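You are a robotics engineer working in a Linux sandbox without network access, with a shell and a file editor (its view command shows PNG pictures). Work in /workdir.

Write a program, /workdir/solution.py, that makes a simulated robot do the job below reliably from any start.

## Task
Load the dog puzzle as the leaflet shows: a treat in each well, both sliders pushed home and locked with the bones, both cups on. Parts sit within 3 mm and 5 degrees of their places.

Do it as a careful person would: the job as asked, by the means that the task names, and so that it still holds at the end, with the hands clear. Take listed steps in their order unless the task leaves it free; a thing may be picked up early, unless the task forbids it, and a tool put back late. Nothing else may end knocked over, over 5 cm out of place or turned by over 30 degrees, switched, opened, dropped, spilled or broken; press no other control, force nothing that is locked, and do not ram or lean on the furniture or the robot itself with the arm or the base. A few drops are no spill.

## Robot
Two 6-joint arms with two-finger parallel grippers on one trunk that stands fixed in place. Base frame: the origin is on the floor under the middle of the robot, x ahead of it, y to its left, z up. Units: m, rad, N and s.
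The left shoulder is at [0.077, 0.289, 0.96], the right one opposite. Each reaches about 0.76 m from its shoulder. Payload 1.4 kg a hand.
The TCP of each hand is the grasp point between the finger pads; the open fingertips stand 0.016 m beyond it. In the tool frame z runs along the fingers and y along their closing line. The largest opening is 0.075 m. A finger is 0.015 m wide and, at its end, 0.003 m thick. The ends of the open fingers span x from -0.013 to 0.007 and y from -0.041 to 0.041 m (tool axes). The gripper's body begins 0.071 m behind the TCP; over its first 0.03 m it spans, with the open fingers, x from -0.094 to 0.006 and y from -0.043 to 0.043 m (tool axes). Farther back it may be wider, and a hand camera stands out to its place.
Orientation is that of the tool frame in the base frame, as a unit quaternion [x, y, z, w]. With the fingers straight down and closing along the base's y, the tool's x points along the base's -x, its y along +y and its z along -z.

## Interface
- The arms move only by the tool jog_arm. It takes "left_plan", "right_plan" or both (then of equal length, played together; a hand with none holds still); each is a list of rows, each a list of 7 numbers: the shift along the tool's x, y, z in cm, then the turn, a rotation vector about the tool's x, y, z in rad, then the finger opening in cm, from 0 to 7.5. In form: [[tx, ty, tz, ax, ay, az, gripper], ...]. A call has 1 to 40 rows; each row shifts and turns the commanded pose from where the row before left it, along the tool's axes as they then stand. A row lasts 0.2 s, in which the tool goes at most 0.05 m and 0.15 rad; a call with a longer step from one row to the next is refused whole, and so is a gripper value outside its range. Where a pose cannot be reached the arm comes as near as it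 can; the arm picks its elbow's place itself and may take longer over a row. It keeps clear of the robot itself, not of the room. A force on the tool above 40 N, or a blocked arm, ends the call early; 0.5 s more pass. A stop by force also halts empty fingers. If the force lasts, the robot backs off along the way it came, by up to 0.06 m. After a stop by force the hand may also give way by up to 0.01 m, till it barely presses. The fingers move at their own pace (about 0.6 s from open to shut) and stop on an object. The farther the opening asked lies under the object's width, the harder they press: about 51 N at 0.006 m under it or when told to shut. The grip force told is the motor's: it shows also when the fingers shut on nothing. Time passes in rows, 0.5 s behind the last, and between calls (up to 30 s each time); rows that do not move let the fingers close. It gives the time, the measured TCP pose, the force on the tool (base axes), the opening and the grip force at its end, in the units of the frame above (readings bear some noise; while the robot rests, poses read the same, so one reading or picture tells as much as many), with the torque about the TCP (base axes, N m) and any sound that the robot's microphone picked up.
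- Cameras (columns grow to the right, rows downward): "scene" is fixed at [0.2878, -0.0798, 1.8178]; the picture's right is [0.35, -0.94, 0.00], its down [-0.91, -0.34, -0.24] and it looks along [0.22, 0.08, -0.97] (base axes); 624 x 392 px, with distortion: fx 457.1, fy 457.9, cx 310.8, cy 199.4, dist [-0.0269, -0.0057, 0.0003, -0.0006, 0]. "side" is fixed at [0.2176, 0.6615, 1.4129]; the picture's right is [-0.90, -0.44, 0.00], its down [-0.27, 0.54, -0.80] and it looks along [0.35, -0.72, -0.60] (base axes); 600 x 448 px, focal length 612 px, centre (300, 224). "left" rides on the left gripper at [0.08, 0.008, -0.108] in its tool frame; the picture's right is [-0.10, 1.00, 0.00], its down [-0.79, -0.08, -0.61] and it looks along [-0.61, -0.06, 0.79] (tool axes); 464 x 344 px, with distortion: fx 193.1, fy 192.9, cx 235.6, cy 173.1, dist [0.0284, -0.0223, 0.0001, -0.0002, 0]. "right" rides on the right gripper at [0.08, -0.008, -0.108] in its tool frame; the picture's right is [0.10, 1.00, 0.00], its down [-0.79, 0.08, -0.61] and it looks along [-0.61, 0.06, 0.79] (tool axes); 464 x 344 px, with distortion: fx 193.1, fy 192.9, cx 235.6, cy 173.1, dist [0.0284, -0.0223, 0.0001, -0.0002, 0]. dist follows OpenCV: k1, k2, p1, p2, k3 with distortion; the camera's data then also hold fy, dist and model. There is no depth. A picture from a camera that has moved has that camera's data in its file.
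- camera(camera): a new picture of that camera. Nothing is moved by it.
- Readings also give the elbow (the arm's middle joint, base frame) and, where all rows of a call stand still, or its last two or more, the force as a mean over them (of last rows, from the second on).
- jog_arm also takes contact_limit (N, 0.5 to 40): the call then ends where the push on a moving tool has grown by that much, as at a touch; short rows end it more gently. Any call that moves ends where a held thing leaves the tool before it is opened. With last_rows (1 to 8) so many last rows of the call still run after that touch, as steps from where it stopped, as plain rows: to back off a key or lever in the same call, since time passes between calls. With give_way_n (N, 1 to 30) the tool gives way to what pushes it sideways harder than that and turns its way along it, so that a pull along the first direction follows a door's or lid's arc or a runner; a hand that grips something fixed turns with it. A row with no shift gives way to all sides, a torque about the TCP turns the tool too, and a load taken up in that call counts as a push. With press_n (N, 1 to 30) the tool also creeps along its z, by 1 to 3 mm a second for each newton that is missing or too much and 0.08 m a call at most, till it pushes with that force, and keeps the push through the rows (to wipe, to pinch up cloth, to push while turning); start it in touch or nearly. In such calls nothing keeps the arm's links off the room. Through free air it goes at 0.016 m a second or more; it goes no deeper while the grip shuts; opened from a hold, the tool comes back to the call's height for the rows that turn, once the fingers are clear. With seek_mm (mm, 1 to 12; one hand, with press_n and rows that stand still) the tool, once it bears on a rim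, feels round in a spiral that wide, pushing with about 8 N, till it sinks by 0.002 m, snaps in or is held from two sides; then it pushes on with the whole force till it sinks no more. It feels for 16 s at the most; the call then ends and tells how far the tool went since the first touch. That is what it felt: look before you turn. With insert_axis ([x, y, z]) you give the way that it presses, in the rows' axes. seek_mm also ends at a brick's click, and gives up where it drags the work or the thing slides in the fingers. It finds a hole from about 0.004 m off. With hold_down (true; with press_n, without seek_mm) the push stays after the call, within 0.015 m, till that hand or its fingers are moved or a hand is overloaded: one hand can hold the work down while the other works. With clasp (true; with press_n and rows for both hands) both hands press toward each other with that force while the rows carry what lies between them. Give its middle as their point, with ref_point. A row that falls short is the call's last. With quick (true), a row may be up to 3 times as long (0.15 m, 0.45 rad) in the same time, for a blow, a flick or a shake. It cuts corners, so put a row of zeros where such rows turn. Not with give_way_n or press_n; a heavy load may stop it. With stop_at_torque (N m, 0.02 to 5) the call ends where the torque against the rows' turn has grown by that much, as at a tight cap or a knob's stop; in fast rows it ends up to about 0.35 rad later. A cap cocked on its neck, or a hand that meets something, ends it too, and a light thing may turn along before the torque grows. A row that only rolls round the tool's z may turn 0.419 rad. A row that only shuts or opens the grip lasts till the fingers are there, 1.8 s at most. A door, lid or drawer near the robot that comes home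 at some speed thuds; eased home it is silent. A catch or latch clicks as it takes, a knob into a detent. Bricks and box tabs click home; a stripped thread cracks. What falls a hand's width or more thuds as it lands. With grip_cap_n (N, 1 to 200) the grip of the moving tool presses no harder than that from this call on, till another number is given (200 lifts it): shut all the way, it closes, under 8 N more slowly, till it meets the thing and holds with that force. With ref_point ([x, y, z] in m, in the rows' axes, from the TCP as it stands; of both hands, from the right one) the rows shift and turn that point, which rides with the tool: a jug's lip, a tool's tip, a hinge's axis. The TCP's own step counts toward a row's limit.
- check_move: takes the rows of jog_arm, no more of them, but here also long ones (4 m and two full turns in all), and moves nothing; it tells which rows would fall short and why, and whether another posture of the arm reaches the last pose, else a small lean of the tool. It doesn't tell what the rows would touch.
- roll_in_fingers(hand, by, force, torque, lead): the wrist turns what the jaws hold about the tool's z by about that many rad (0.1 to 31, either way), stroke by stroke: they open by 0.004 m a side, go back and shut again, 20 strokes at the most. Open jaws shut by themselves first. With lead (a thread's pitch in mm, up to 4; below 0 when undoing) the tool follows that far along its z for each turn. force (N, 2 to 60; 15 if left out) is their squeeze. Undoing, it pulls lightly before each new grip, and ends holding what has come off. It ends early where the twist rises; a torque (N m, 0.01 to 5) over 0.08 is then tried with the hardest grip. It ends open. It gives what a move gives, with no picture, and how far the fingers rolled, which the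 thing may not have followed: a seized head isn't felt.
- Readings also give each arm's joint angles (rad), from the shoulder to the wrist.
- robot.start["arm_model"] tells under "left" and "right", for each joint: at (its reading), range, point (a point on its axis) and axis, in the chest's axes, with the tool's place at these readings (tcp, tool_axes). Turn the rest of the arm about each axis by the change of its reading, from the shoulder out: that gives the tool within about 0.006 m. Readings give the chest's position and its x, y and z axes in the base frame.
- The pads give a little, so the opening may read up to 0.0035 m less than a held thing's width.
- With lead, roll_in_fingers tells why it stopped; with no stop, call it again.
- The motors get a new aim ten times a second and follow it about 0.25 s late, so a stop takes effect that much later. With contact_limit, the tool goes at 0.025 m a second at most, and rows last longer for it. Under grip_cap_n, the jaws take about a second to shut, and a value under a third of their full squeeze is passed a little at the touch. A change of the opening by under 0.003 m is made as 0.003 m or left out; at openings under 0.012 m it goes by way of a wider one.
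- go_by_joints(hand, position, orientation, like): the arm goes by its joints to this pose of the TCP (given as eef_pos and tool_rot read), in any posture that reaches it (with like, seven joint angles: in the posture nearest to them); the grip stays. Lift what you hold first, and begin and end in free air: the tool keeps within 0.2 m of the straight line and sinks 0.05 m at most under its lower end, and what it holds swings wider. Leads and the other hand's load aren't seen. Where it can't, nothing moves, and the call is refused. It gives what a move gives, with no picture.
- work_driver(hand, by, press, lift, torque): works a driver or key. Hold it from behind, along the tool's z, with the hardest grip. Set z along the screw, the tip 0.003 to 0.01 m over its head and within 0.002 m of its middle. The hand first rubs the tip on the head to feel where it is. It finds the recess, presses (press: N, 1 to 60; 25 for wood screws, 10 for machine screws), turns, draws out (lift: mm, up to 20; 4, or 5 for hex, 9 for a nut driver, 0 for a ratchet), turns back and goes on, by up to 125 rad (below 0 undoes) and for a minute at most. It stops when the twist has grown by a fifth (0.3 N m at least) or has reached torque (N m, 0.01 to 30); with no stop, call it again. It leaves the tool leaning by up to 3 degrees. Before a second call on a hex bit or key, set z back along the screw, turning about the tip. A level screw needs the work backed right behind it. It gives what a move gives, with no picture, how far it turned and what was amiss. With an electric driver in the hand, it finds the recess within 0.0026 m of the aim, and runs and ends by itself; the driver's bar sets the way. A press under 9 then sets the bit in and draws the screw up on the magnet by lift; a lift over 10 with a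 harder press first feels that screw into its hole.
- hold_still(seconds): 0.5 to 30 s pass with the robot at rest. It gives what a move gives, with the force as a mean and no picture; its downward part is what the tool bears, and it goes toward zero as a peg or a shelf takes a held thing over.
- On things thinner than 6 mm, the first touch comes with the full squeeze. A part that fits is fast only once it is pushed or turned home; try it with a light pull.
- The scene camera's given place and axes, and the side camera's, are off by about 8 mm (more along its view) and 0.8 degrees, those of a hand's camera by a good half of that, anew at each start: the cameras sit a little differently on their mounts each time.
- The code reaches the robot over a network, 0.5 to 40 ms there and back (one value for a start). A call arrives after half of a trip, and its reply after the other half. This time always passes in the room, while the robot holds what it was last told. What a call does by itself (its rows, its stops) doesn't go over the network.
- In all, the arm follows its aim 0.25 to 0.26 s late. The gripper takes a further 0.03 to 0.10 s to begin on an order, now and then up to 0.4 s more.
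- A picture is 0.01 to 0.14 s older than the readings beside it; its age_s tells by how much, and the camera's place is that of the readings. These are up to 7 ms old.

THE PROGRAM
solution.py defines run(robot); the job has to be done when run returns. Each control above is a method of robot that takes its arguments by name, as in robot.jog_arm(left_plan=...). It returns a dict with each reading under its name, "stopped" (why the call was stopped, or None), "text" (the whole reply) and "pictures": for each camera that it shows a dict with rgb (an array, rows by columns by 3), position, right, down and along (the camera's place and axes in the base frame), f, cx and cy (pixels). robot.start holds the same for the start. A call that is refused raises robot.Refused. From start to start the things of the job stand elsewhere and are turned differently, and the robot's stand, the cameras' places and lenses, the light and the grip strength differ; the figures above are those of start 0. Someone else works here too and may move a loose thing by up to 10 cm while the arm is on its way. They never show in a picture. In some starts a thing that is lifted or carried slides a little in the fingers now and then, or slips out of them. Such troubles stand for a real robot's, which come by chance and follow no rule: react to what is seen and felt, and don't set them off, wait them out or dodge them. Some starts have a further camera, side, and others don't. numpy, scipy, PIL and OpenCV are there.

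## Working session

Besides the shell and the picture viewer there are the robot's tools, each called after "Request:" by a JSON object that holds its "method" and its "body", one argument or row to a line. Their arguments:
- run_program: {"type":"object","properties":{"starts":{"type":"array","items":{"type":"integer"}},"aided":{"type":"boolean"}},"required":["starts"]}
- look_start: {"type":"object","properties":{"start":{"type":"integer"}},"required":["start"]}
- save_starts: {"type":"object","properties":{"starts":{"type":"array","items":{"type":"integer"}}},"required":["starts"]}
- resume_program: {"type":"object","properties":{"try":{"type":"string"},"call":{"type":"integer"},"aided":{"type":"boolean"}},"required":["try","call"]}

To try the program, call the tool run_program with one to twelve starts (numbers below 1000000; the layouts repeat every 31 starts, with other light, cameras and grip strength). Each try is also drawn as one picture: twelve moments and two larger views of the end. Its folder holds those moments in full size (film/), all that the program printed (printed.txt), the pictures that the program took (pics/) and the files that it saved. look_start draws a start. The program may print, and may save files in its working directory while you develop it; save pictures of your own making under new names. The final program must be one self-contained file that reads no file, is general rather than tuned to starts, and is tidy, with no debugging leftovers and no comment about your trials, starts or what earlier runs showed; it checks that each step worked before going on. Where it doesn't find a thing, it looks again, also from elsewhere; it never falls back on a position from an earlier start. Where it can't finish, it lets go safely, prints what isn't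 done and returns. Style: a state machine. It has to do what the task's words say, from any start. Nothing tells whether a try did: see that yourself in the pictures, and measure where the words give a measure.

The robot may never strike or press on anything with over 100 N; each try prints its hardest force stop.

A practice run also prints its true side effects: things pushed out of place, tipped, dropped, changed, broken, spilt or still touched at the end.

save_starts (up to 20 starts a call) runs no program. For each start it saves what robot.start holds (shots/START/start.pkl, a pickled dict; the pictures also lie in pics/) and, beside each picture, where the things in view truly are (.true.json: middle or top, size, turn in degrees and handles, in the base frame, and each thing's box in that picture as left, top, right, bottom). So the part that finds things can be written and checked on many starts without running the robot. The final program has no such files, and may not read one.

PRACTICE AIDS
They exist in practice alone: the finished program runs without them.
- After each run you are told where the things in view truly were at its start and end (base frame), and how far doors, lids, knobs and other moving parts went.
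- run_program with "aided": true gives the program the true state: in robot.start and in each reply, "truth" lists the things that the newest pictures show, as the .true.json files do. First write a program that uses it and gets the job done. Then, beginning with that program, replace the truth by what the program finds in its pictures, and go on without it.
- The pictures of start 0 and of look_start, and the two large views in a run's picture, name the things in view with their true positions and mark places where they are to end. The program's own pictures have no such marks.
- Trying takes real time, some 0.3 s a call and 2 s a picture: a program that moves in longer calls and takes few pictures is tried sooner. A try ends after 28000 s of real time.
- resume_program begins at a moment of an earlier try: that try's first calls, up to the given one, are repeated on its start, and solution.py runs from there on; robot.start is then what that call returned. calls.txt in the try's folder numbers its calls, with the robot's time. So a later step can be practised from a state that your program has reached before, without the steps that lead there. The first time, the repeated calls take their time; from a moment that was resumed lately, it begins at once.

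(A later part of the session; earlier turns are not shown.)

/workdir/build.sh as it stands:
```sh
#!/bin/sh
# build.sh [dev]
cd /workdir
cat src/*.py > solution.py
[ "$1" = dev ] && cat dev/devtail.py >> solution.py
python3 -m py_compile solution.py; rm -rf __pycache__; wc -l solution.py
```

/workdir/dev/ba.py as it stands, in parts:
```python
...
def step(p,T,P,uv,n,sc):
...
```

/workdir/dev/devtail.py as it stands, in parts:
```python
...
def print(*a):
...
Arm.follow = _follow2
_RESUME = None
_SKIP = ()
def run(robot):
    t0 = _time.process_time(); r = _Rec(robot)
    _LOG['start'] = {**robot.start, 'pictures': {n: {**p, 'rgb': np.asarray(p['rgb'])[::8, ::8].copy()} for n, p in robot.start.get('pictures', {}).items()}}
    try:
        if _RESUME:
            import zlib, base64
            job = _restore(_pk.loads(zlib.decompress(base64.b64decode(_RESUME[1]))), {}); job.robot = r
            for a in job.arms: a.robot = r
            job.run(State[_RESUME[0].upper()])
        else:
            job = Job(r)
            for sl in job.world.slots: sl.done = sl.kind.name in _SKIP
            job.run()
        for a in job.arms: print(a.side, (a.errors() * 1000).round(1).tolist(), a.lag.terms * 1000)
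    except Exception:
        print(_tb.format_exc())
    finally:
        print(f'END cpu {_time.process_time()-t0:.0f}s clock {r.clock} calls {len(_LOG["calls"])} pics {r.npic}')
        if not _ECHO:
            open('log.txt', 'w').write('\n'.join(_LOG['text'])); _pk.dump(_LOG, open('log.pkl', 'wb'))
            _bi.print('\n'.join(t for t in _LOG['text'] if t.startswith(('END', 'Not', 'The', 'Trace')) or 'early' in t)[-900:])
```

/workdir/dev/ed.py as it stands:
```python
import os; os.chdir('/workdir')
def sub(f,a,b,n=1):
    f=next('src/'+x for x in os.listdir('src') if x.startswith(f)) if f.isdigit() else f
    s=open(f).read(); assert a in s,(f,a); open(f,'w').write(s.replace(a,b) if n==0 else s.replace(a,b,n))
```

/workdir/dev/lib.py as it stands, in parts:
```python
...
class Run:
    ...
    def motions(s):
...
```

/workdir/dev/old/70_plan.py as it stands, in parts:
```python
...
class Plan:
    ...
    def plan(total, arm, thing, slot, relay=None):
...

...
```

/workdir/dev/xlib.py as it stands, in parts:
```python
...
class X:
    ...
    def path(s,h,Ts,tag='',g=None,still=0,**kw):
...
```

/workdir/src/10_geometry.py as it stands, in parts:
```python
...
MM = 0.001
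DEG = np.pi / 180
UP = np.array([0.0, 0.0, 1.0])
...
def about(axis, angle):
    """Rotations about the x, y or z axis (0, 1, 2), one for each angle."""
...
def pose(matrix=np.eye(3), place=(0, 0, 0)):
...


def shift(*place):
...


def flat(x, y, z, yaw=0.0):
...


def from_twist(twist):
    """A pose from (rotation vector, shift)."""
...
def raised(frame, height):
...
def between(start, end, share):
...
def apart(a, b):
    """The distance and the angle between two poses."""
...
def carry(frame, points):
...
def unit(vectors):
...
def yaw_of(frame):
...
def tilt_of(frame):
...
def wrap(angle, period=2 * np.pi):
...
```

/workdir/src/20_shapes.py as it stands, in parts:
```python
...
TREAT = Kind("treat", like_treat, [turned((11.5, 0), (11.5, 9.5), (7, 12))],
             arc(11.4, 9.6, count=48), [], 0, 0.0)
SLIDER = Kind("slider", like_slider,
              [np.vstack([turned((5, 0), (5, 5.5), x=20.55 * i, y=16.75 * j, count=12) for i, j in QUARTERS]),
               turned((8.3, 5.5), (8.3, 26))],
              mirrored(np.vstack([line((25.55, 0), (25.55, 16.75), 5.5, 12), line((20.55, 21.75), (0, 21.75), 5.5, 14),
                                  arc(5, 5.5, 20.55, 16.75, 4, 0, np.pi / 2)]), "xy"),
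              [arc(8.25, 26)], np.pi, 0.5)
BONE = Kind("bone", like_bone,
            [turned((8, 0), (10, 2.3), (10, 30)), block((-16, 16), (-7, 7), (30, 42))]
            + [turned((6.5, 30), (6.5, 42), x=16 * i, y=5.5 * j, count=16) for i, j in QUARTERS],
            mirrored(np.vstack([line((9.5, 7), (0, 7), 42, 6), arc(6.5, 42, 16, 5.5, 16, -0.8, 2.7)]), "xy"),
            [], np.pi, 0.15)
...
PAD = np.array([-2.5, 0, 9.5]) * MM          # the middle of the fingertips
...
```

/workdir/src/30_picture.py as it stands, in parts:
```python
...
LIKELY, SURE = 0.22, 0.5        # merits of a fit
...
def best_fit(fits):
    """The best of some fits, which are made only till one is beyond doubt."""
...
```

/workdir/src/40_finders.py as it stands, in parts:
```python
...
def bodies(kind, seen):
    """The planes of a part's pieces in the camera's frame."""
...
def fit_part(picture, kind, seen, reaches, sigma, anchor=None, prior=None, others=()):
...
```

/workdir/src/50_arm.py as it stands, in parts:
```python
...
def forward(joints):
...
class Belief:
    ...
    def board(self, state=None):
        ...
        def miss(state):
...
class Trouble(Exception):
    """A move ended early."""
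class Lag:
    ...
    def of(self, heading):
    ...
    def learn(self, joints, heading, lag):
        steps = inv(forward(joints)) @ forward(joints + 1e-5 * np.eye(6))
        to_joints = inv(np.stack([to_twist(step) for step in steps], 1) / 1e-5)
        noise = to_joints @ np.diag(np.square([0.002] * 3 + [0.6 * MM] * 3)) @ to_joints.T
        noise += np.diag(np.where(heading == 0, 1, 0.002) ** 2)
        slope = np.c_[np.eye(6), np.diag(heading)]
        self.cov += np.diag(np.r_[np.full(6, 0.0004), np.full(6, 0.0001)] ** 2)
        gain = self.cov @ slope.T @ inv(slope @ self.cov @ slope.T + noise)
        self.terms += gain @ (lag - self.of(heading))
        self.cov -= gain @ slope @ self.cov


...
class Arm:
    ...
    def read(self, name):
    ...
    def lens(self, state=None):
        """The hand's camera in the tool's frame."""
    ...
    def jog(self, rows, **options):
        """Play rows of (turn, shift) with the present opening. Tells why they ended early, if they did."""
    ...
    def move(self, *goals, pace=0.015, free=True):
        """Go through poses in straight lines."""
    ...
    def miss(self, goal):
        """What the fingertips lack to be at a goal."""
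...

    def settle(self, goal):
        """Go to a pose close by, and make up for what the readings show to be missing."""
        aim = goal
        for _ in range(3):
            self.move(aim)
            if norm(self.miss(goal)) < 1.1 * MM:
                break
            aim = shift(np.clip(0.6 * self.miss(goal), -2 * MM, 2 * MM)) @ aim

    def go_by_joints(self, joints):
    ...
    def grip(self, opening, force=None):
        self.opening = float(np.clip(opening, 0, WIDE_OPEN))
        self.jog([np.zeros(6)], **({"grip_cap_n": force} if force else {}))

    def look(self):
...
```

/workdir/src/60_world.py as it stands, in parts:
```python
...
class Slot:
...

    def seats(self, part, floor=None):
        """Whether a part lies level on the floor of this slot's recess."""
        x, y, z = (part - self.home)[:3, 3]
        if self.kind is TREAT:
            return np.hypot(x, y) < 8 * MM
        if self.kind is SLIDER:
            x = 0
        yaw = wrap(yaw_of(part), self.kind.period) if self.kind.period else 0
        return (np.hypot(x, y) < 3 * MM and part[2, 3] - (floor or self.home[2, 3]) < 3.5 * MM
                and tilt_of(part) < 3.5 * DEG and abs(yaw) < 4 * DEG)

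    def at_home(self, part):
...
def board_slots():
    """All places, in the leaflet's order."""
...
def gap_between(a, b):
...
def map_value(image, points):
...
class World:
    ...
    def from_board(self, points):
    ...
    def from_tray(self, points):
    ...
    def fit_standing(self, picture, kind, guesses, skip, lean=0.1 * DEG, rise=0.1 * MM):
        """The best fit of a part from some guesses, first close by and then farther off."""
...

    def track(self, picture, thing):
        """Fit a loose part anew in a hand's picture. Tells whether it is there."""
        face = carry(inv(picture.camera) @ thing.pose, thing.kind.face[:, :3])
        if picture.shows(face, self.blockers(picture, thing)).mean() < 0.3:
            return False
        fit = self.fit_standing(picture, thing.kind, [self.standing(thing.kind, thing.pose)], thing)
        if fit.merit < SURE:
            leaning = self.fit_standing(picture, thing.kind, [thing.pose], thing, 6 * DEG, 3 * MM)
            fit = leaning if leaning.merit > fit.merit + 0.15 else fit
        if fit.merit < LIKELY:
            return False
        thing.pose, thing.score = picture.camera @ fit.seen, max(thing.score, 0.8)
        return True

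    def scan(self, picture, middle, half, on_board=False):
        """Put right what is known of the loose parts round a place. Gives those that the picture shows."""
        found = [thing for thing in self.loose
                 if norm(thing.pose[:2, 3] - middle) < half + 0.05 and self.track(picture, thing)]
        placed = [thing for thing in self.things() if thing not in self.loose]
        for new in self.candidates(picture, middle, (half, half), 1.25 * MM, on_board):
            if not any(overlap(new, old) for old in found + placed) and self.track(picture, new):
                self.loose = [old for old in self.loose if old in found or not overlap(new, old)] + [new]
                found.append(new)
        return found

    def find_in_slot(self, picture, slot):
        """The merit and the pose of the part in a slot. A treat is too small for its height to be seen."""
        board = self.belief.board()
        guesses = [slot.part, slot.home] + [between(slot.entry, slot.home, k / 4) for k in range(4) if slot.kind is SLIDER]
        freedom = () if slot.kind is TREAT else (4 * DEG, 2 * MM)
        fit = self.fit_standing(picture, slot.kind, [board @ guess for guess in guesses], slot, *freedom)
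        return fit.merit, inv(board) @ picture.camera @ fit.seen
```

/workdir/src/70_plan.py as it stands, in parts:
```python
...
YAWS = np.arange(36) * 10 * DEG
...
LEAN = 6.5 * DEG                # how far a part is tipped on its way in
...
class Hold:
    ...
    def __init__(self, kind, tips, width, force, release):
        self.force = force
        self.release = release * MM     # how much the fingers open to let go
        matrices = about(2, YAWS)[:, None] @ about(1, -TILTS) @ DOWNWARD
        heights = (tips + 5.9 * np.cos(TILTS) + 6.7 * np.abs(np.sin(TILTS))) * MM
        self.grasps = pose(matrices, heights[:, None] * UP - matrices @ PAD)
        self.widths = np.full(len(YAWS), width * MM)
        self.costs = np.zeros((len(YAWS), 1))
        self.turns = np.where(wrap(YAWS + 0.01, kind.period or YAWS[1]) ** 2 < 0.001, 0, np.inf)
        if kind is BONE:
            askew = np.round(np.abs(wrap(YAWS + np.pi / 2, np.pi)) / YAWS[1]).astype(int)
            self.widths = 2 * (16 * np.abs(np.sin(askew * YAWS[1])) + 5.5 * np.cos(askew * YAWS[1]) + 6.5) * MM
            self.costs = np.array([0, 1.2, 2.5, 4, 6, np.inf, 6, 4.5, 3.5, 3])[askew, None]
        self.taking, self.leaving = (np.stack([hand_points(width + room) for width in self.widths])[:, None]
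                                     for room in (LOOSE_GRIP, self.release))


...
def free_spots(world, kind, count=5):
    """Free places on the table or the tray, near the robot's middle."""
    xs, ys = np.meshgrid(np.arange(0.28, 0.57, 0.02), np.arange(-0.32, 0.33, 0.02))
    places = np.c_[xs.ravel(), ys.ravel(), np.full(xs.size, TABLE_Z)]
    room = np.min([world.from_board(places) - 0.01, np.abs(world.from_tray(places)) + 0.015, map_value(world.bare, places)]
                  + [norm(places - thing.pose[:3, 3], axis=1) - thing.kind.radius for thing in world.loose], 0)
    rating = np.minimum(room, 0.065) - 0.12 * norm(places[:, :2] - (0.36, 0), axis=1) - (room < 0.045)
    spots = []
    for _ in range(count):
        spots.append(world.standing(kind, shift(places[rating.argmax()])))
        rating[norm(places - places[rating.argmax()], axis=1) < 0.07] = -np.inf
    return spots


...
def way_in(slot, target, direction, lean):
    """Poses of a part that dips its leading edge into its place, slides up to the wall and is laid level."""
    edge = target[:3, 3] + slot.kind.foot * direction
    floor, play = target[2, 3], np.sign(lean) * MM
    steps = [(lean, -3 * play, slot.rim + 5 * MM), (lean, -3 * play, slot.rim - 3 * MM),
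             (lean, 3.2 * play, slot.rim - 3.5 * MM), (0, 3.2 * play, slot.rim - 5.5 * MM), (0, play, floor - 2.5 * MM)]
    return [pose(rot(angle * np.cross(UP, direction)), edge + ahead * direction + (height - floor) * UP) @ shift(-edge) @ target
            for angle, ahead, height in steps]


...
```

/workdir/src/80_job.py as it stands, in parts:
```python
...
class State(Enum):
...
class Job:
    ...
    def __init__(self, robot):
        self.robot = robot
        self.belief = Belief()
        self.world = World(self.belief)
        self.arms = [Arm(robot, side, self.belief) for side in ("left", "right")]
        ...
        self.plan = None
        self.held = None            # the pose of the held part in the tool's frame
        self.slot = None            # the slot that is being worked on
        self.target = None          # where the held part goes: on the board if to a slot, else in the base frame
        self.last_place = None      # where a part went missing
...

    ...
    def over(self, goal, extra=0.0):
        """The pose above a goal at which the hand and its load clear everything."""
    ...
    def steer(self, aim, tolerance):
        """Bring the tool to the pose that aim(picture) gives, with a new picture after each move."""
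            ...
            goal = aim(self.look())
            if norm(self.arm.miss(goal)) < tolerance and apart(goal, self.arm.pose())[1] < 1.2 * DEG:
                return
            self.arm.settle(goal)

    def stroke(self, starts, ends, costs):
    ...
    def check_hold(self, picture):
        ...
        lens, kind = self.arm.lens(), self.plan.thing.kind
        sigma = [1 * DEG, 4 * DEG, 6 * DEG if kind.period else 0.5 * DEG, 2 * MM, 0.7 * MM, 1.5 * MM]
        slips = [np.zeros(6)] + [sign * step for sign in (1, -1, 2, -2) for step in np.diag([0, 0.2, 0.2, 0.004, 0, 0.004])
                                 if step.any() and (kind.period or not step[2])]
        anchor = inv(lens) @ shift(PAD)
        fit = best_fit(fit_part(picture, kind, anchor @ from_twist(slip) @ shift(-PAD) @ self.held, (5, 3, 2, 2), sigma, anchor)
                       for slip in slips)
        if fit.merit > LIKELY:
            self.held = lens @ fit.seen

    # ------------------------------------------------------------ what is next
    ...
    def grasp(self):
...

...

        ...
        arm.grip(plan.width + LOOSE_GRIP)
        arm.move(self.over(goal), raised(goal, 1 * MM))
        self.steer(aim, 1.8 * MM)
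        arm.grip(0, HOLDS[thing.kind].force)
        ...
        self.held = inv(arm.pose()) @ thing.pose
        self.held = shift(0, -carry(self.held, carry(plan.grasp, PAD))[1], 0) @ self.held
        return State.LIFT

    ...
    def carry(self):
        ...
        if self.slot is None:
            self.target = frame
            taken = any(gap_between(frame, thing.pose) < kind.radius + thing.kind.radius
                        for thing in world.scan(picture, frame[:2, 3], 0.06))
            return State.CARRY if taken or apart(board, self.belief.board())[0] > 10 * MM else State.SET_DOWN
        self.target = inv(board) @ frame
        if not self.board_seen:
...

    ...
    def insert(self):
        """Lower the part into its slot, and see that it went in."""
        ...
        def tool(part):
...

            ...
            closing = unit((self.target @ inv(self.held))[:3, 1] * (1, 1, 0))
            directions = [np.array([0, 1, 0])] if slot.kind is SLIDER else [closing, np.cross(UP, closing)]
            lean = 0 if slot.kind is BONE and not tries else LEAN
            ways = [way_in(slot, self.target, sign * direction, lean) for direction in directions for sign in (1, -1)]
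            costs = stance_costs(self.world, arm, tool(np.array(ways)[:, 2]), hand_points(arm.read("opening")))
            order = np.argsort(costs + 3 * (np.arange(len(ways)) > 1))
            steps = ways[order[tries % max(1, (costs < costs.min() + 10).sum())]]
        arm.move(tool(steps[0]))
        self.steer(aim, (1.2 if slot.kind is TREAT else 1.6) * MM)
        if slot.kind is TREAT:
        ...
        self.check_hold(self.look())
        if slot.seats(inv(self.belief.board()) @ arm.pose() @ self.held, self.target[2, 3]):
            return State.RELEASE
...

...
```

```bash
cd /workdir/dev; cat > m4.py <<'E'
from lib import *
R=Run(sys.argv[1]); np.set_printoptions(precision=0)
for i,h,A,q0,q1,o in R.motions():
    if int(sys.argv[2])<=i<=int(sys.argv[3]):
        f=lambda v:' '.join('%5.0f'%x for x in v*1000)
        print(i,h[0],'%2d'%len(A),'daim',f(A[-1]-A[0]),'| dq',f(q1-q0),'| lag',f(A[-1]-q1))
E
python3 m4.py 009_start27 28 64; grep -h "^left\|^right" ../runs/009*/log.txt | sed 's/.*\]\] //'
```

```text
28 r 18 daim   956   581  -228  -347   224   830 | dq   951   564  -213  -356   216   829 | lag     5     8    -9    12     8     6
30 r  2 daim     0     0     0     0     0     0 | dq     0     3    -5     4     0    -2 | lag     5     5    -4     8     8     8
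31 r 10 daim     3   135    79  -215     2     2 | dq     4   137    71  -203     0     4 | lag     4     3     4    -3    10     7
33 r  2 daim     0     0     0     0     0     0 | dq     0     3     4    -5     9     1 | lag     4     0     0     2     1     6
34 r 10 daim   -13  -128   -81   202     0   -12 | dq   -11  -119   -74   194     0    -7 | lag     2    -9    -7    10     1     1
36 r 25 daim   370   460  -807   242  -194  -850 | dq   370   445  -811   249  -187  -846 | lag     2     6    -3     2    -6    -3
38 r  9 daim     1   106   -70     6    -1    -0 | dq     0   109   -77    13    -7    -5 | lag     4     4     4    -5     0     2
40 r  8 daim    -0    86  -166   121    12    10 | dq     0    90  -169   118    11    10 | lag     4    -1     7    -2     1     2
41 r  6 daim     2   -15    10    -8    -9    -8 | dq     2    -5    12    -7    -2    -5 | lag     3   -11     5    -3    -6    -1
42 r  5 daim     0     0    -5    11    -1     9 | dq     0   -10    19    -5    -5     2 | lag     3    -1   -19    13    -2     6
44 r  6 daim   -11   -14    30   -35     9   -10 | dq    -9   -14    14   -24     3    -2 | lag     2    -1    -3     2     4    -2
45 r  6 daim    11    -0    18   -11     0    10 | dq     9    -5    33   -21     2     2 | lag     4     4   -18    12     2     6
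46 r  5 daim    -0    14   -25    21    -9    -0 | dq    -2    20   -52    38    -7    -2 | lag     6    -2     9    -5     1     8
48 r  6 daim   -10    11   -16     3     6     0 | dq    -7     4     0    -3     2     3 | lag     3     5    -7     1     5     5
49 r  5 daim    11     1    -6    10     1    -0 | dq     9     5   -14    10     2     4 | lag     5     1     1     1     3     1
50 r  2 daim     0     0     0     0     0     0 | dq    -2     0     0     0     0    -2 | lag     7     1     1     1     3     3
51 r  9 daim   -10    12  -169   159     0    -6 | dq    -5    12  -154   148     3    -3 | lag     2     1   -14    12     0    -0
52 r  5 daim    -0    11   -27    20    -0     0 | dq     0     0     0     4     0     0 | lag     2    12   -41    28     0    -0
53 r 23 daim  -214  -290   559  -134  -140  1714 | dq  -213  -274   522  -110  -138  1706 | lag     1    -4    -4     4    -1     8
55 r 23 daim   221   -93   188  -441   144 -1719 | dq   217   -94   192  -442   138 -1706 | lag     5    -3    -8     5     5    -5
57 r  2 daim     0     0     0     0     0     0 | dq     0    -3    -5     6     4    -7 | lag     5     0    -3    -1     1     2
58 r  8 daim     1    50    44   -84    -8    10 | dq     1    40    45   -86    -6     5 | lag     4    10    -4     1    -1     7
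59 r  6 daim     1    14    10   -22     8     1 | dq     0    10     5   -16     2     0 | lag     5    14     2    -5     5     8
60 r  5 daim     2    16   -36    20     1     2 | dq     2    14   -26     9     0     0 | lag     5    15    -8     6     6    10
61 r  9 daim   -11   -68   -52    97     0   -15 | dq    -5   -45   -45    89     5     3 | lag    -0    -7   -15    15     1    -8
62 r 23 daim  -217    81  -136   426  -146  1717 | dq  -218    71  -148   436  -146  1698 | lag     0     3    -3     5     2    12
64 r 28 daim -1086  -975   880   -40   101 -1697 | dq -1086  -958   876   -40    98 -1684 | lag     1   -15     1     5     4    -2
[-0.2  0.7 -3.4  2.  -1.5  0.6  2.2  7.3  3.3  3.4  3.2  3. ]
[-0.3 -5.6  4.8 -3.6 -2.2  1.8  1.9  6.6  3.2  4.4  2.2  3.8]
[ 2.9 -1.4  1.2  0.6  1.5  2.1  2.2  6.5  3.2  4.2  2.3  2.2]
[-3.6 -1.5 10.3 -4.8 -3.2  0.4  2.9  7.6  6.5  2.3  3.4  3.6]
```

```bash
cd /workdir/dev; cat > m5.py <<'E'
from lib import *
np.set_printoptions(precision=1)
rows=[]
for name in ('009_start27','009_start4','008_start27','008_start4'):
    R=Run(name); st=[(i,s) for i,s,_ in R.L['states']]
    for i,h,A,q0,q1,o in R.motions():
        s=[x for j,x in st if j<=i][-1]
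        z=o[h+'_eef_pos'][2]
        if z<0.80 and s not in('grasp',): continue
        if len(A)<4 or o['stopped']: continue
        e=(forward(q1)-forward(A[-1]))[:3,3]; t=q1[0]; e=about(2,-t)@e
        rows.append(np.r_[q1,(A[-1]-q1)*1000,e*1000,(A[-1]-A[0])*1000,len(A)])
X=np.array(rows); pickle.dump(X,open('/tmp/X.pkl','wb'))
for lo,hi in zip([0,.8,1,1.2,1.4,1.6,1.8],[.8,1,1.2,1.4,1.6,1.8,3]):
    m=(X[:,2]>lo)&(X[:,2]<=hi)
    if m.sum(): print(lo,hi,m.sum(),'lag mean',X[m,6:12].mean(0),'sd',X[m,6:12].std(0),'cart',X[m,12:15].mean(0),X[m,12:15].std(0))
m=abs(X[:,8])>13
np.set_printoptions(precision=2)
for r in X[m][:40]: print(r[:6],r[6:12].round(0),r[12:15].round(1),r[15:21].round(0)[1:4],r[21])
E
python3 m5.py | sed 's/  */ /g'
```

```text
0 0.8 36 lag mean [ 0.6 4.4 0.5 5.6 -2.5 1.6] sd [ 2.9 15.9 15.6 15.3 6.4 4.4] cart [ 2.2 -0.8 2.3] [5.1 2.1 8.3]
0.8 1 98 lag mean [-0.4 -0.4 1.3 -0.4 -0.2 0.5] sd [ 3.4 9.4 12.2 10.6 4.5 4.3] cart [0.2 0.2 0.1] [1.1 1.8 3.7]
1 1.2 127 lag mean [-0.7 0.7 1.9 -0.4 0. 0.8] sd [ 3.6 12.3 11.9 9.3 5. 4.5] cart [0.6 0.3 0.9] [2.9 2. 6.6]
1.2 1.4 61 lag mean [ 0.9 -4.2 1.1 -0.1 0.4 1.2] sd [2.7 9.7 6.1 5.8 4.2 4.2] cart [-0.2 -0.4 -1.6] [1.1 1.2 3.6]
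1.4 1.6 72 lag mean [ 1.1 -0.3 0.7 -0.8 -0.3 1.6] sd [ 3.2 16.8 10. 11.6 5.9 4. ] cart [ 0.1 -0.5 0.1] [2. 1.5 7. ]
1.6 1.8 58 lag mean [ 0. -0.5 -1.3 0.8 -0.8 1.1] sd [ 4.3 10.8 8.3 10.2 6.8 5.4] cart [-0.3 -0.2 -0.4] [1.3 1.4 3.6]
1.8 3 124 lag mean [-0.7 -2.6 2.4 2.4 2.7 0.8] sd [ 5.1 15.9 10.8 24.3 13.9 5.3] cart [1.7 0.5 0. ] [7. 2.9 6.8]
[ 0.9 0.9 0.87 1.27 -0.1 -1.15] [ 3. 10. -15. 10. -3. -5.] [-0.6 -1.7 0.9] [99. 35. 63.] 18.0
[-0.36 0.83 0.78 1.23 0.01 -0.01] [ -4. 15. -22. 16. -3. -0.] [-0.1 1.5 1.6] [ 857. -1150. 152.] 27.0
[ 0.75 1.24 0.48 1.25 0.05 -0.02] [ 2. 1. -14. 12. 0. -0.] [-0.2 -0.7 -3.2] [ 12. -169. 159.] 9.0
[ 0.75 1.24 0.48 1.25 0.05 -0.02] [ 2. 12. -41. 28. 0. -0.] [-0.5 -0.7 -4.4] [ 11. -27. 20.] 5.0
[ 0.75 0.89 1.17 0.7 0.05 -0.02] [ -0. -7. -15. 15. 1. -8.] [-1.9 0.7 -7.4] [-68. -52. 97.] 9.0
[-0.92 1.13 0.67 1.08 -0.33 -0.91] [ 2. -5. 23. -16. 4. 8.] [ 1.3 -0.5 3.6] [ 1127. -1217. -38.] 32.0
[-0.21 0.85 1.18 1.08 -0.05 -0.06] [ 3. 11. -16. 13. -3. 2.] [-0. -1.8 0.9] [ 170. -335. 189.] 9.0
[ 0.7 1.01 0.86 1.3 0.07 -0.98] [ -1. -24. 20. -14. 1. 2.] [-0.9 0.6 -6. ] [-14. -54. 59.] 7.0
[-0.67 1.14 0.91 1. -0.12 -1.14] [ 0. -16. 21. -13. 1. -1.] [ 0.1 0.1 -2.6] [-15. 20. -16.] 5.0
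[-0.67 1.09 0.77 1.2 -0.12 -1.14] [ 0. -22. 17. -6. -1. -3.] [-0.2 -0.2 -6.3] [ -58. -142. 201.] 10.0
[-0.85 1.05 1.09 0.88 -0.1 -0.81] [ -2. -0. 18. -17. 4. -2.] [1.6 1.9 4. ] [ 93. 116. -214.] 10.0
[-0.85 1.06 1.09 0.86 -0.1 -0.81] [ -4. -16. 15. -6. -5. -2.] [ 0.3 1.2 -4. ] [-20. 7. -0.] 6.0
[-0.85 1.05 1.1 0.86 -0.1 -0.8 ] [ -3. -16. 15. -11. -4. 1.] [-1. 0.5 -4.1] [-3. 2. -0.] 4.0
[-0.85 1.05 1.1 0.86 -0.1 -0.81] [ 1. -18. 17. -11. -3. -1.] [-0.7 -1.1 -4.3] [-4. 4. -0.] 6.0
[-0.85 0.97 0.98 1.06 -0.1 -0.81] [ 2. -15. 13. -2. -3. 6.] [ 1.3 -1.8 -3.8] [ -76. -128. 205.] 10.0
[-0.1 0.85 1.23 0.9 -0.03 -0.04] [ 0. -18. 13. -5. 4. -0.] [ 0.4 0.6 -4.7] [-65. -61. 118.] 8.0
[-0.67 0.95 1.02 1.14 -0.01 -0.62] [-3. -7. 16. -9. 1. -5.] [1.2 1.6 0.8] [ 30. -76. 5.] 25.0
[-0.87 1.16 0.87 0.68 -0.01 0.04] [ -4. -6. 19. -10. -5. 4.] [2. 1.3 1.5] [ 22. -21. -6.] 6.0
[-0.88 1.16 0.89 0.68 -0.01 0.04] [ -3. -26. 26. -13. -1. -7.] [-0. 1.9 -6.7] [-20. 20. -7.] 5.0
[-0.78 0.79 1.54 0.73 -0.13 -0.15] [ 4. -0. 13. -13. 2. 3.] [ 1.7 -1.2 2.8] [ 43. 172. -260.] 13.0
[-0.77 0.8 1.51 0.77 -0.12 -0.14] [ 5. -18. 14. -6. 8. 8.] [ 0.7 -1.1 -3.9] [-21. 12. -0.] 5.0
[-0.26 1.03 1.01 1.18 0.11 -0.03] [ 3. 7. 18. -23. -1. 2.] [ 0.9 -1.5 7.4] [ 9. 24. -39.] 8.0
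[-0.99 0.98 0.92 1.18 -0.06 0.95] [ 2. -20. 18. -4. -0. 5.] [ 1.6 -1.3 -4.9] [-17. -15. 18.] 6.0
[-1.11 0.98 0.96 1.19 -0.06 0.3 ] [-1. -8. 13. -1. 2. 4.] [ 2.3 0.3 -0.6] [ 179. -336. 147.] 17.0
[-1.1 0.93 1.05 1.12 -0.01 0.34] [ 4. -22. 19. -10. 6. 4.] [ 0.3 -0.8 -4.9] [ -82. 128. -104.] 7.0
[-1.1 1.01 1.15 0.95 -0.01 0.33] [ -4. -3. 21. -15. -1. -2.] [2.7 1.6 3.6] [ 97. 100. -181.] 10.0
[-1.1 1.01 1.14 0.94 -0.01 0.33] [ 0. -22. 25. -11. 5. 3.] [ 1.5 0.6 -3.8] [-23. 22. -8.] 5.0
[-1.1 1.01 1.15 0.94 -0.01 0.33] [ 2. -18. 18. -9. -2. -1.] [ 0.4 -1.4 -4. ] [-3. 6. -0.] 4.0
[0.45 1. 1.09 0.61 0.23 0.39] [ -2. 24. 20. -2. -12. 3.] [ 9.6 -0.8 18.6] [ -4. 32. -25.] 6.0
[0.45 0.99 1.11 0.59 0.22 0.39] [ 2. 29. 26. 1. -11. 5.] [13.2 -3.1 23.3] [ -4. 24. -13.] 7.0
[0.46 1.02 1.05 0.64 0.25 0.43] [ 2. 32. 26. -1. -18. 12.] [13.1 -4.7 25. ] [ -4. 32. -21.] 6.0
[0.46 1.01 1.07 0.62 0.25 0.43] [ 2. 38. 29. 7. -22. 12.] [16.9 -5.3 29.4] [ -5. 26. -15.] 6.0
[0.44 1.18 0.71 0.93 0.21 0.45] [ -1. 31. 29. -9. -16. 7.] [10.7 -2.5 24.5] [ 166. -368. 294.] 11.0
[0.45 1.16 0.75 0.9 0.21 0.45] [ 4. 16. 33. -3. -19. 7.] [10.7 -5.5 18.3] [-35. 47. -27.] 7.0
[0.45 1.13 0.8 0.86 0.21 0.46] [ 5. 34. 19. 14. -19. 7.] [14.1 -6.2 23.9] [ -8. 35. -20.] 6.0
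[0.46 1.17 0.63 1.06 0.2 0.46] [ -2. -11. 24. -12. -3. -1.] [1.5 0.5 0.9] [ 19. -63. 77.] 7.0
[ 0.13 0.58 1.55 1.08 -0.11 1.52] [ -5. -13. 15. -13. 1. -2.] [ 0.3 1.9 -1.1] [-290. 474. -180.] 10.0
[ 0.1 0.97 0.87 1.32 -0.1 1.85] [ 2. -5. 21. -11. 1. 6.] [ 1.8 -0.5 3. ] [ 399. -680. 243.] 15.0
[ 0.42 0.81 1.14 1.23 -0.12 1.64] [-1. -2. 14. -8. -3. -3.] [1.8 0. 2.3] [-149. 266. -93.] 17.0
[0.07 0.98 0.84 0.74 0.06 0.05] [ -4. -9. 33. -23. -8. 1.] [1.9 1.2 4.4] [ 477. -798. -425.] 23.0
```

```bash
cd /workdir/dev; grep -n "early\|grip 0.0" ../runs/009_start27/log.txt | head -20; n=$(grep -n "grip 0.0 -> 25" ../runs/009_start27/log.txt | head -1 | cut -d: -f1); sed -n "$((n-16)),$((n+6))p" ../runs/009_start27/log.txt | sed 's/  */ /g' | cut -c1-140; grep -h inslot ../runs/009*/log.txt | grep treat | sed 's/  */ /g' | cut -c1-100
```

```text
48:    grip 0.0 -> 21.1 F 7.3
86:    grip 0.0 -> 0.0 F 0.1
111:    grip 0.0 -> 21.1 F 7.0
144:    grip 0.0 -> 21.5 F 4.9
191:    grip 0.0 -> 21.1 F 7.7
234:    grip 0.0 -> 20.7 F 8.9
293:    grip 0.0 -> 25.0 F 4.4
297:lift ended early: the fingers are empty
332:    grip 0.0 -> 21.1 F 6.8
364:    grip 0.0 -> 21.1 F 7.0
402:    grip 0.0 -> 0.0 F 18.3
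430:    grip 0.0 -> 16.8 F 34.8
 move r to [ 405.6 -281.9 829.4] err [ 1.4 -1.1 0.8] 0.31deg F [0.0, 1.3, -0.2] op 74.9
 pic 153 board 289 0.61 jump 0.21deg 0.5mm
 track slider [ 496.8 -244.8] ok 127 m0.57 n1 [0.5 2.9 0. ] tilt 0.0
 track treat [ 405.6 -275.2] ok 67 m0.73 n1 [-2.6 4.6 0. ] tilt 0.0
 plan 7.0 right treat [ 403. -270.6 744. ] tilt 28 yaw 90 w 23 
[52] call 154 t=311 GRASP
 grip 39.0 -> 39.0 F 0.1
 move r to [ 403. -277.3 763.1] err [-0.9 0.1 0.7] 0.17deg F [-2.3, -0.6, 0.6] op 39.0
 pic 156 no board
 track treat [ 403. -270.6] ok 69 m0.63 n7 [ 0.7 -0.2 1.7] tilt 3.2
 move r to [ 404.1 -278.4 763.4] err [-0.5 -0.8 -0.4] 0.50deg F [-2.0, 0.0, -0.4] op 39.0
 pic 158 no board
 track treat [ 403.6 -270.8] ok 60 m0.51 n10 [-1.2 2.3 -1.7] tilt 0.0
 move r to [ 402.4 -275.2 762.1] err [ 0.1 -0.3 0.1] 0.25deg F [3.5, -1.1, -1.8] op 39.0
 pic 160 no board
 track treat [ 402.4 -268.5] ok 61 m0.50 n5 [ 0.7 -1.6 -0. ] tilt 0.0
 grip 0.0 -> 25.0 F 4.4
[53] call 162 t=327 LIFT
 move r to [ 402.4 -274.8 824.4] err [0.8 0.2 0.3] 0.31deg F [0.2, 0.0, -0.6] op 0.0
 pic 163 board 125 0.82 jump 0.13deg 0.1mm
lift ended early: the fingers are empty
[54] call 164 t=329 RECOVER
[55] call 164 t=329 SURVEY
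 inslot right treat in cup well m0.79 [ 0. -0. 0. 2.3 -1.4 -0. ] seats True slant 5
 inslot right treat in cup well m0.83 [ 0. -0. 0. 0.6 0.1 -0. ] seats True slant 4
 inslot left treat in cup well m0.76 [-0. -0. -0. 0.1 -0.6 -0. ] seats True slant 13
 inslot left treat in channel well m0.71 [-0. -0. 0. 0.3 -0.4 -0. ] seats True slant 6
 inslot right treat in channel well m0.71 [-0. 0. -0. -1.7 -6.6 -0. ] seats True slant 6
 inslot right treat in channel well m0.70 [-0. -0. 0. 1.2 0.9 -0. ] seats True slant 4
 inslot right treat in cup well m0.78 [-0. 0. -0. 0.1 0.2 -0. ] seats True slant 6
 inslot left treat in cup well m0.88 [-0. -0. 0. 3. -0.6 -0. ] seats True slant 6
 inslot left treat in cup well m0.90 [ 0. -0. 0. 1.5 0.1 -0. ] seats True slant 6
 inslot right treat in channel well m0.55 [ 0. -0. 0. -0.4 -1.7 -0. ] seats True slant 6
 inslot left treat in channel well m0.90 [-0. 0. -0. 1.9 3.3 -0. ] seats True slant 7
 inslot left treat in channel well m0.51 [-0. 0. -0. -2. 0.9 -0. ] seats True slant 5
 inslot left treat in channel well m0.57 [-0. 0. -0. -2.1 0.8 -0. ] seats True slant 6
 inslot left treat in channel well m0.46 [ 0. -0. 0. -2.6 0.1 -0. ] seats True slant 6
 inslot left treat in channel well m0.86 [-0. 0. 0. -3.3 0.3 -0. ] seats True slant 6
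 inslot left treat in channel well m0.82 [-0. 0. 0. -2.9 0.1 -0. ] seats True slant 6
```

```bash
cd /workdir/dev; cat > /tmp/e1.py <<'E'
import sys; sys.path.insert(0,'/workdir/dev')
from ed import *
# bone grasp
sub('70','np.abs(wrap(YAWS + np.pi / 2, np.pi))','np.abs(wrap(YAWS, np.pi))')
# free spots
sub('70','''    room = np.min([world.from_board(places) - 0.01, np.abs(world.from_tray(places)) + 0.015, map_value(world.bare, places)]
                  + [norm(places - thing.pose[:3, 3], axis=1) - thing.kind.radius for thing in world.loose], 0)
    rating = np.minimum(room, 0.065) - 0.12 * norm(places[:, :2] - (0.36, 0), axis=1) - (room < 0.045)
''','''    room = np.min([world.from_board(places) - 0.01, np.abs(world.from_tray(places) + 0.004), map_value(world.bare, places)]
                  + [norm(places - thing.pose[:3, 3], axis=1) - thing.kind.radius for thing in world.loose], 0) - kind.radius
    rating = np.minimum(room, 0.035) - 0.12 * norm(places[:, :2] - (0.36, 0), axis=1) + 20 * np.minimum(room - 0.02, 0)
''')
# way in
sub('70','''    edge = target[:3, 3] + slot.kind.foot * direction
''','''    edge = target[:3, 3] + (slot.kind.pieces[0] @ target[:3, :3].T @ direction).max() * direction
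''')
sub('80','''            directions = [np.array([0, 1, 0])] if slot.kind is SLIDER else [closing, np.cross(UP, closing)]
            lean = 0 if slot.kind is BONE and not tries else LEAN
            ways = [way_in(slot, self.target, sign * direction, lean) for direction in directions for sign in (1, -1)]
''','''            directions = [closing, -closing, np.cross(UP, closing), np.cross(closing, UP)]
            if slot.kind is SLIDER:
                directions = [unit(np.array([-0.45 * np.sign(slot.home[0, 3]), side, 0])) for side in (1, -1)]
            lean = 0 if slot.kind is BONE and not tries else LEAN
            ways = [way_in(slot, self.target, direction, lean) for direction in directions]
''')
# lag
sub('50','''        gain = self.cov @ slope.T @ inv(slope @ self.cov @ slope.T + noise)
        self.terms += gain @ (lag - self.of(heading))
''','''        news, spread = lag - self.of(heading), slope @ self.cov @ slope.T + noise
        gain = self.cov @ slope.T @ inv(spread) / max(1, news @ inv(spread) @ news / 10)
        self.terms += gain @ news
''')
sub('50','''    def settle(self, goal):
        """Go to a pose close by, and make up for what the readings show to be missing."""
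        aim = goal
        for _ in range(3):
            self.move(aim)
            if norm(self.miss(goal)) < 1.1 * MM:
                break
            aim = shift(np.clip(0.6 * self.miss(goal), -2 * MM, 2 * MM)) @ aim
''','''    def is_at(self, goal, tolerance):
        return norm(self.miss(goal) * (1, 1, 0.6)) < tolerance and apart(goal, self.pose())[1] < 1.2 * DEG

    def lower(self, *goals):
        """Come down through free air. The arm is so soft that what it lands on shows only in how high it stays."""
        self.move(*goals)
        if self.miss(goals[-1])[2] < -6 * MM:
            raise Trouble("something is under the hand")

    def settle(self, goal, tolerance):
        """Get to a pose close by. Friction spoils short moves, so each try comes down on it afresh."""
        aim = goal
        for _ in range(4):
            self.lower(raised(aim, 10 * MM), aim)
            if self.is_at(goal, tolerance):
                break
            aim = shift(np.clip(0.5 * self.miss(goal), -1 * MM, 1 * MM)) @ aim
''')
sub('50','''        self.jog([np.zeros(6)], **({"grip_cap_n": force} if force else {}))
''','''        for _ in range(5):
            before = self.read("opening")
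            self.jog([np.zeros(6)], **({"grip_cap_n": force} if force else {}))
            if min(abs(self.read("opening") - other) for other in (before, self.opening)) < 0.6 * MM:
                break
''')
sub('80','''            if norm(self.arm.miss(goal)) < tolerance and apart(goal, self.arm.pose())[1] < 1.2 * DEG:
                return
            self.arm.settle(goal)
''','''            if self.arm.is_at(goal, 1.2 * tolerance):
                return
            self.arm.settle(goal, tolerance)
''')
sub('80','''        arm.move(self.over(goal), raised(goal, 1 * MM))
        self.steer(aim, 1.8 * MM)''','''        arm.lower(self.over(goal), goal)
        self.steer(aim, 1.5 * MM)''')
sub('80','''        arm.move(tool(steps[0]))
        self.steer(aim, (1.2 if slot.kind is TREAT else 1.6) * MM)''','''        arm.lower(tool(steps[0]))
        self.steer(aim, (1.0 if slot.kind is TREAT else 1.3) * MM)''')
# held
sub('80','''        sigma = [1 * DEG, 4 * DEG, 6 * DEG if kind.period else 0.5 * DEG, 2 * MM, 0.7 * MM, 1.5 * MM]
        slips = [np.zeros(6)] + [sign * step for sign in (1, -1, 2, -2) for step in np.diag([0, 0.2, 0.2, 0.004, 0, 0.004])
                                 if step.any() and (kind.period or not step[2])]
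        anchor = inv(lens) @ shift(PAD)
        fit = best_fit(fit_part(picture, kind, anchor @ from_twist(slip) @ shift(-PAD) @ self.held, (5, 3, 2, 2), sigma, anchor)
                       for slip in slips)
        if fit.merit > LIKELY:
            self.held = lens @ fit.seen
''','''        anchor, spins = inv(lens) @ shift(PAD), bool(kind.period)

        def fit_from(slip, *sigma):
            guess = anchor @ from_twist(slip) @ shift(-PAD) @ self.taken
            return fit_part(picture, kind, guess, (5, 3, 2, 2), np.repeat([DEG, MM], 3) * sigma, anchor)

        fit = fit_from(np.zeros(6), 0.3, 0.7, 0.3 + 3 * spins, 0.7, 0.5, 0.5)
        if fit.merit < SURE:
            steps = [step for step in np.diag([0, 0.2, 0.2 * spins, 4 * MM, 0, 4 * MM]) if step.any()]
            slid = best_fit(fit_from(slip, 1, 4, 0.5 + 6 * spins, 2, 0.7, 1.5)
                            for slip in [np.zeros(6)] + [sign * step for sign in (1, -1, 2, -2) for step in steps])
            if slid.merit > fit.merit + 0.15:
                fit, self.taken = slid, lens @ slid.seen
        if fit.merit > LIKELY:
            self.held = lens @ fit.seen
''')
sub('80','''        self.held = None            # the pose of the held part in the tool's frame
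''','''        self.held = None            # the pose of the held part in the tool's frame
        self.taken = None           # the same, as it was when the part was taken or had last slid
''')
sub('80','''        self.held = shift(0, -carry(self.held, carry(plan.grasp, PAD))[1], 0) @ self.held
''','''        self.held = self.taken = shift(0, -carry(self.held, carry(plan.grasp, PAD))[1], 0) @ self.held
''')
sub('80','''            self.target = frame
            taken = any(gap_between(frame, thing.pose) < kind.radius + thing.kind.radius
                        for thing in world.scan(picture, frame[:2, 3], 0.06))
            return State.CARRY if taken or''','''            self.target = frame
            picture.blockers += bodies(kind, inv(arm.lens()) @ self.held)
            crowded = any(gap_between(frame, thing.pose) < kind.radius + thing.kind.radius
                          for thing in world.scan(picture, frame[:2, 3], 0.06))
            return State.CARRY if crowded or''')
sub('80','''        if slot.seats(inv(self.belief.board()) @ arm.pose() @ self.held, self.target[2, 3]):''',
'''        if slot.misfit(inv(self.belief.board()) @ arm.pose() @ self.held, self.target[2, 3]) < 1.5:''')
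sub('60','''    def seats(self, part, floor=None):
        """Whether a part lies level on the floor of this slot's recess."""
        x, y, z = (part - self.home)[:3, 3]
        if self.kind is TREAT:
            return np.hypot(x, y) < 8 * MM
        if self.kind is SLIDER:
            x = 0
        yaw = wrap(yaw_of(part), self.kind.period) if self.kind.period else 0
        return (np.hypot(x, y) < 3 * MM and part[2, 3] - (floor or self.home[2, 3]) < 3.5 * MM
                and tilt_of(part) < 3.5 * DEG and abs(yaw) < 4 * DEG)
''','''    def misfit(self, part, floor):
        """How far a part is from lying level on the floor of this slot's recess; up to 1 is as good as none."""
        x, y, _ = (part - self.home)[:3, 3]
        if self.kind is TREAT:
            return np.hypot(x, y) / (8 * MM)
        yaw = wrap(yaw_of(part), self.kind.period) if self.kind.period else 0
        return max(np.hypot(0 if self.kind is SLIDER else x, y) / (2.6 * MM), (part[2, 3] - floor) / (3 * MM),
                   tilt_of(part) / (4.2 * DEG), abs(yaw) / (3.6 * DEG))

    def seats(self, part):
        return self.misfit(part, self.home[2, 3]) < 1
''')
sub('60','''    def track(self, picture, thing):''','''    def track(self, picture, thing, least=LIKELY):''')
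sub('60','''        if fit.merit < LIKELY:
            return False''','''        if fit.merit < least:
            return False''')
sub('60','''and self.track(picture, new):''','''and self.track(picture, new, 0.42):''')
sub('60','''        freedom = () if slot.kind is TREAT else (4 * DEG, 2 * MM)
        fit = self.fit_standing(picture, slot.kind, [board @ guess for guess in guesses], slot, *freedom)
''','''        guesses = [board @ guess for guess in guesses]
        fit = self.fit_standing(picture, slot.kind, guesses, slot)
        if slot.kind is not TREAT:
            leaning = self.fit_standing(picture, slot.kind, [picture.camera @ fit.seen] + guesses, slot, 4 * DEG, 2 * MM)
            fit = leaning if leaning.merit > fit.merit + 0.1 else fit
''')
sub('60','guesses = [slot.part, slot.home] +','guesses = [slot.home, raised(slot.part, (slot.home - slot.part)[2, 3])] +')
E
python3 /tmp/e1.py; cd ..; ./build.sh dev; sed -n '/def find_in_slot/,$p' src/60_world.py
```

```text
1995 solution.py
    def find_in_slot(self, picture, slot):
        """The merit and the pose of the part in a slot. A treat is too small for its height to be seen."""
        board = self.belief.board()
        guesses = [slot.home, raised(slot.part, (slot.home - slot.part)[2, 3])] + [between(slot.entry, slot.home, k / 4) for k in range(4) if slot.kind is SLIDER]
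        guesses = [board @ guess for guess in guesses]
        fit = self.fit_standing(picture, slot.kind, guesses, slot)
        if slot.kind is not TREAT:
            leaning = self.fit_standing(picture, slot.kind, [picture.camera @ fit.seen] + guesses, slot, 4 * DEG, 2 * MM)
            fit = leaning if leaning.merit > fit.merit + 0.1 else fit
        return fit.merit, inv(board) @ picture.camera @ fit.seen
```

```bash
cd /workdir/dev; cat > /tmp/e2.py <<'E'
import sys; sys.path.insert(0,'/workdir/dev')
from ed import *
sub('60','''        guesses = [slot.home, raised(slot.part, (slot.home - slot.part)[2, 3])] + [between(slot.entry, slot.home, k / 4) for k in range(4) if slot.kind is SLIDER]
        guesses = [board @ guess for guess in guesses]
''','''        guesses = [board @ flat(*slot.part[:2, 3], slot.home[2, 3]), board @ slot.home]
        guesses += [board @ between(slot.entry, slot.home, k / 4) for k in range(4) if slot.kind is SLIDER]
''')
sub('dev/devtail.py','''        print(f'END cpu''','''        try: _verdict(r)
        except Exception: print(_tb.format_exc())
        print(f'END cpu''')
sub('dev/devtail.py','''_RESUME = None
''','''def _verdict(r):
    T = r.camera(camera='scene').get('truth')
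    if not T: return
    b = next(t for t in T if 'board' in t['name']); B = flat(*b['centre'][:2], .774, b['yaw'] * DEG); out = []; bad = 0
    for sl in board_slots():
        C = [(norm((carry(inv(B), t['centre']) - sl.home[:3, 3])[:2]) / MM, t) for t in T if sl.kind.name in t['name']]
        if sl.kind is TREAT: continue
        d, t = min(C, key=lambda c: c[0]) if C else (999, None)
        if t is None: out.append(sl.kind.name[0] + '?'); bad += 1; continue
        dz = t['foot_top_z'][0] / MM - 774 - sl.home[2, 3] / MM; yaw = wrap(t['yaw'] * DEG - yaw_of(B), np.pi) / DEG if sl.kind.period else 0
        ok = d < 2.5 and abs(dz) < 1.6 and t['tilt'] < 3 and abs(yaw) < 4.1; bad += not ok
        out.append(f'{sl.kind.name[0]}{d:.0f}/{yaw:.0f}' + ('' if ok else f'!z{dz:.0f}t{t["tilt"]}'))
    print('END truth', 'OK' if not bad else 'BAD', ' '.join(out))
_RESUME = None
''')
sub('dev/devtail.py',"[-900:])","[-500:])")
E
python3 /tmp/e2.py; cd ..; ./build.sh dev
```

```text
2010 solution.py
```

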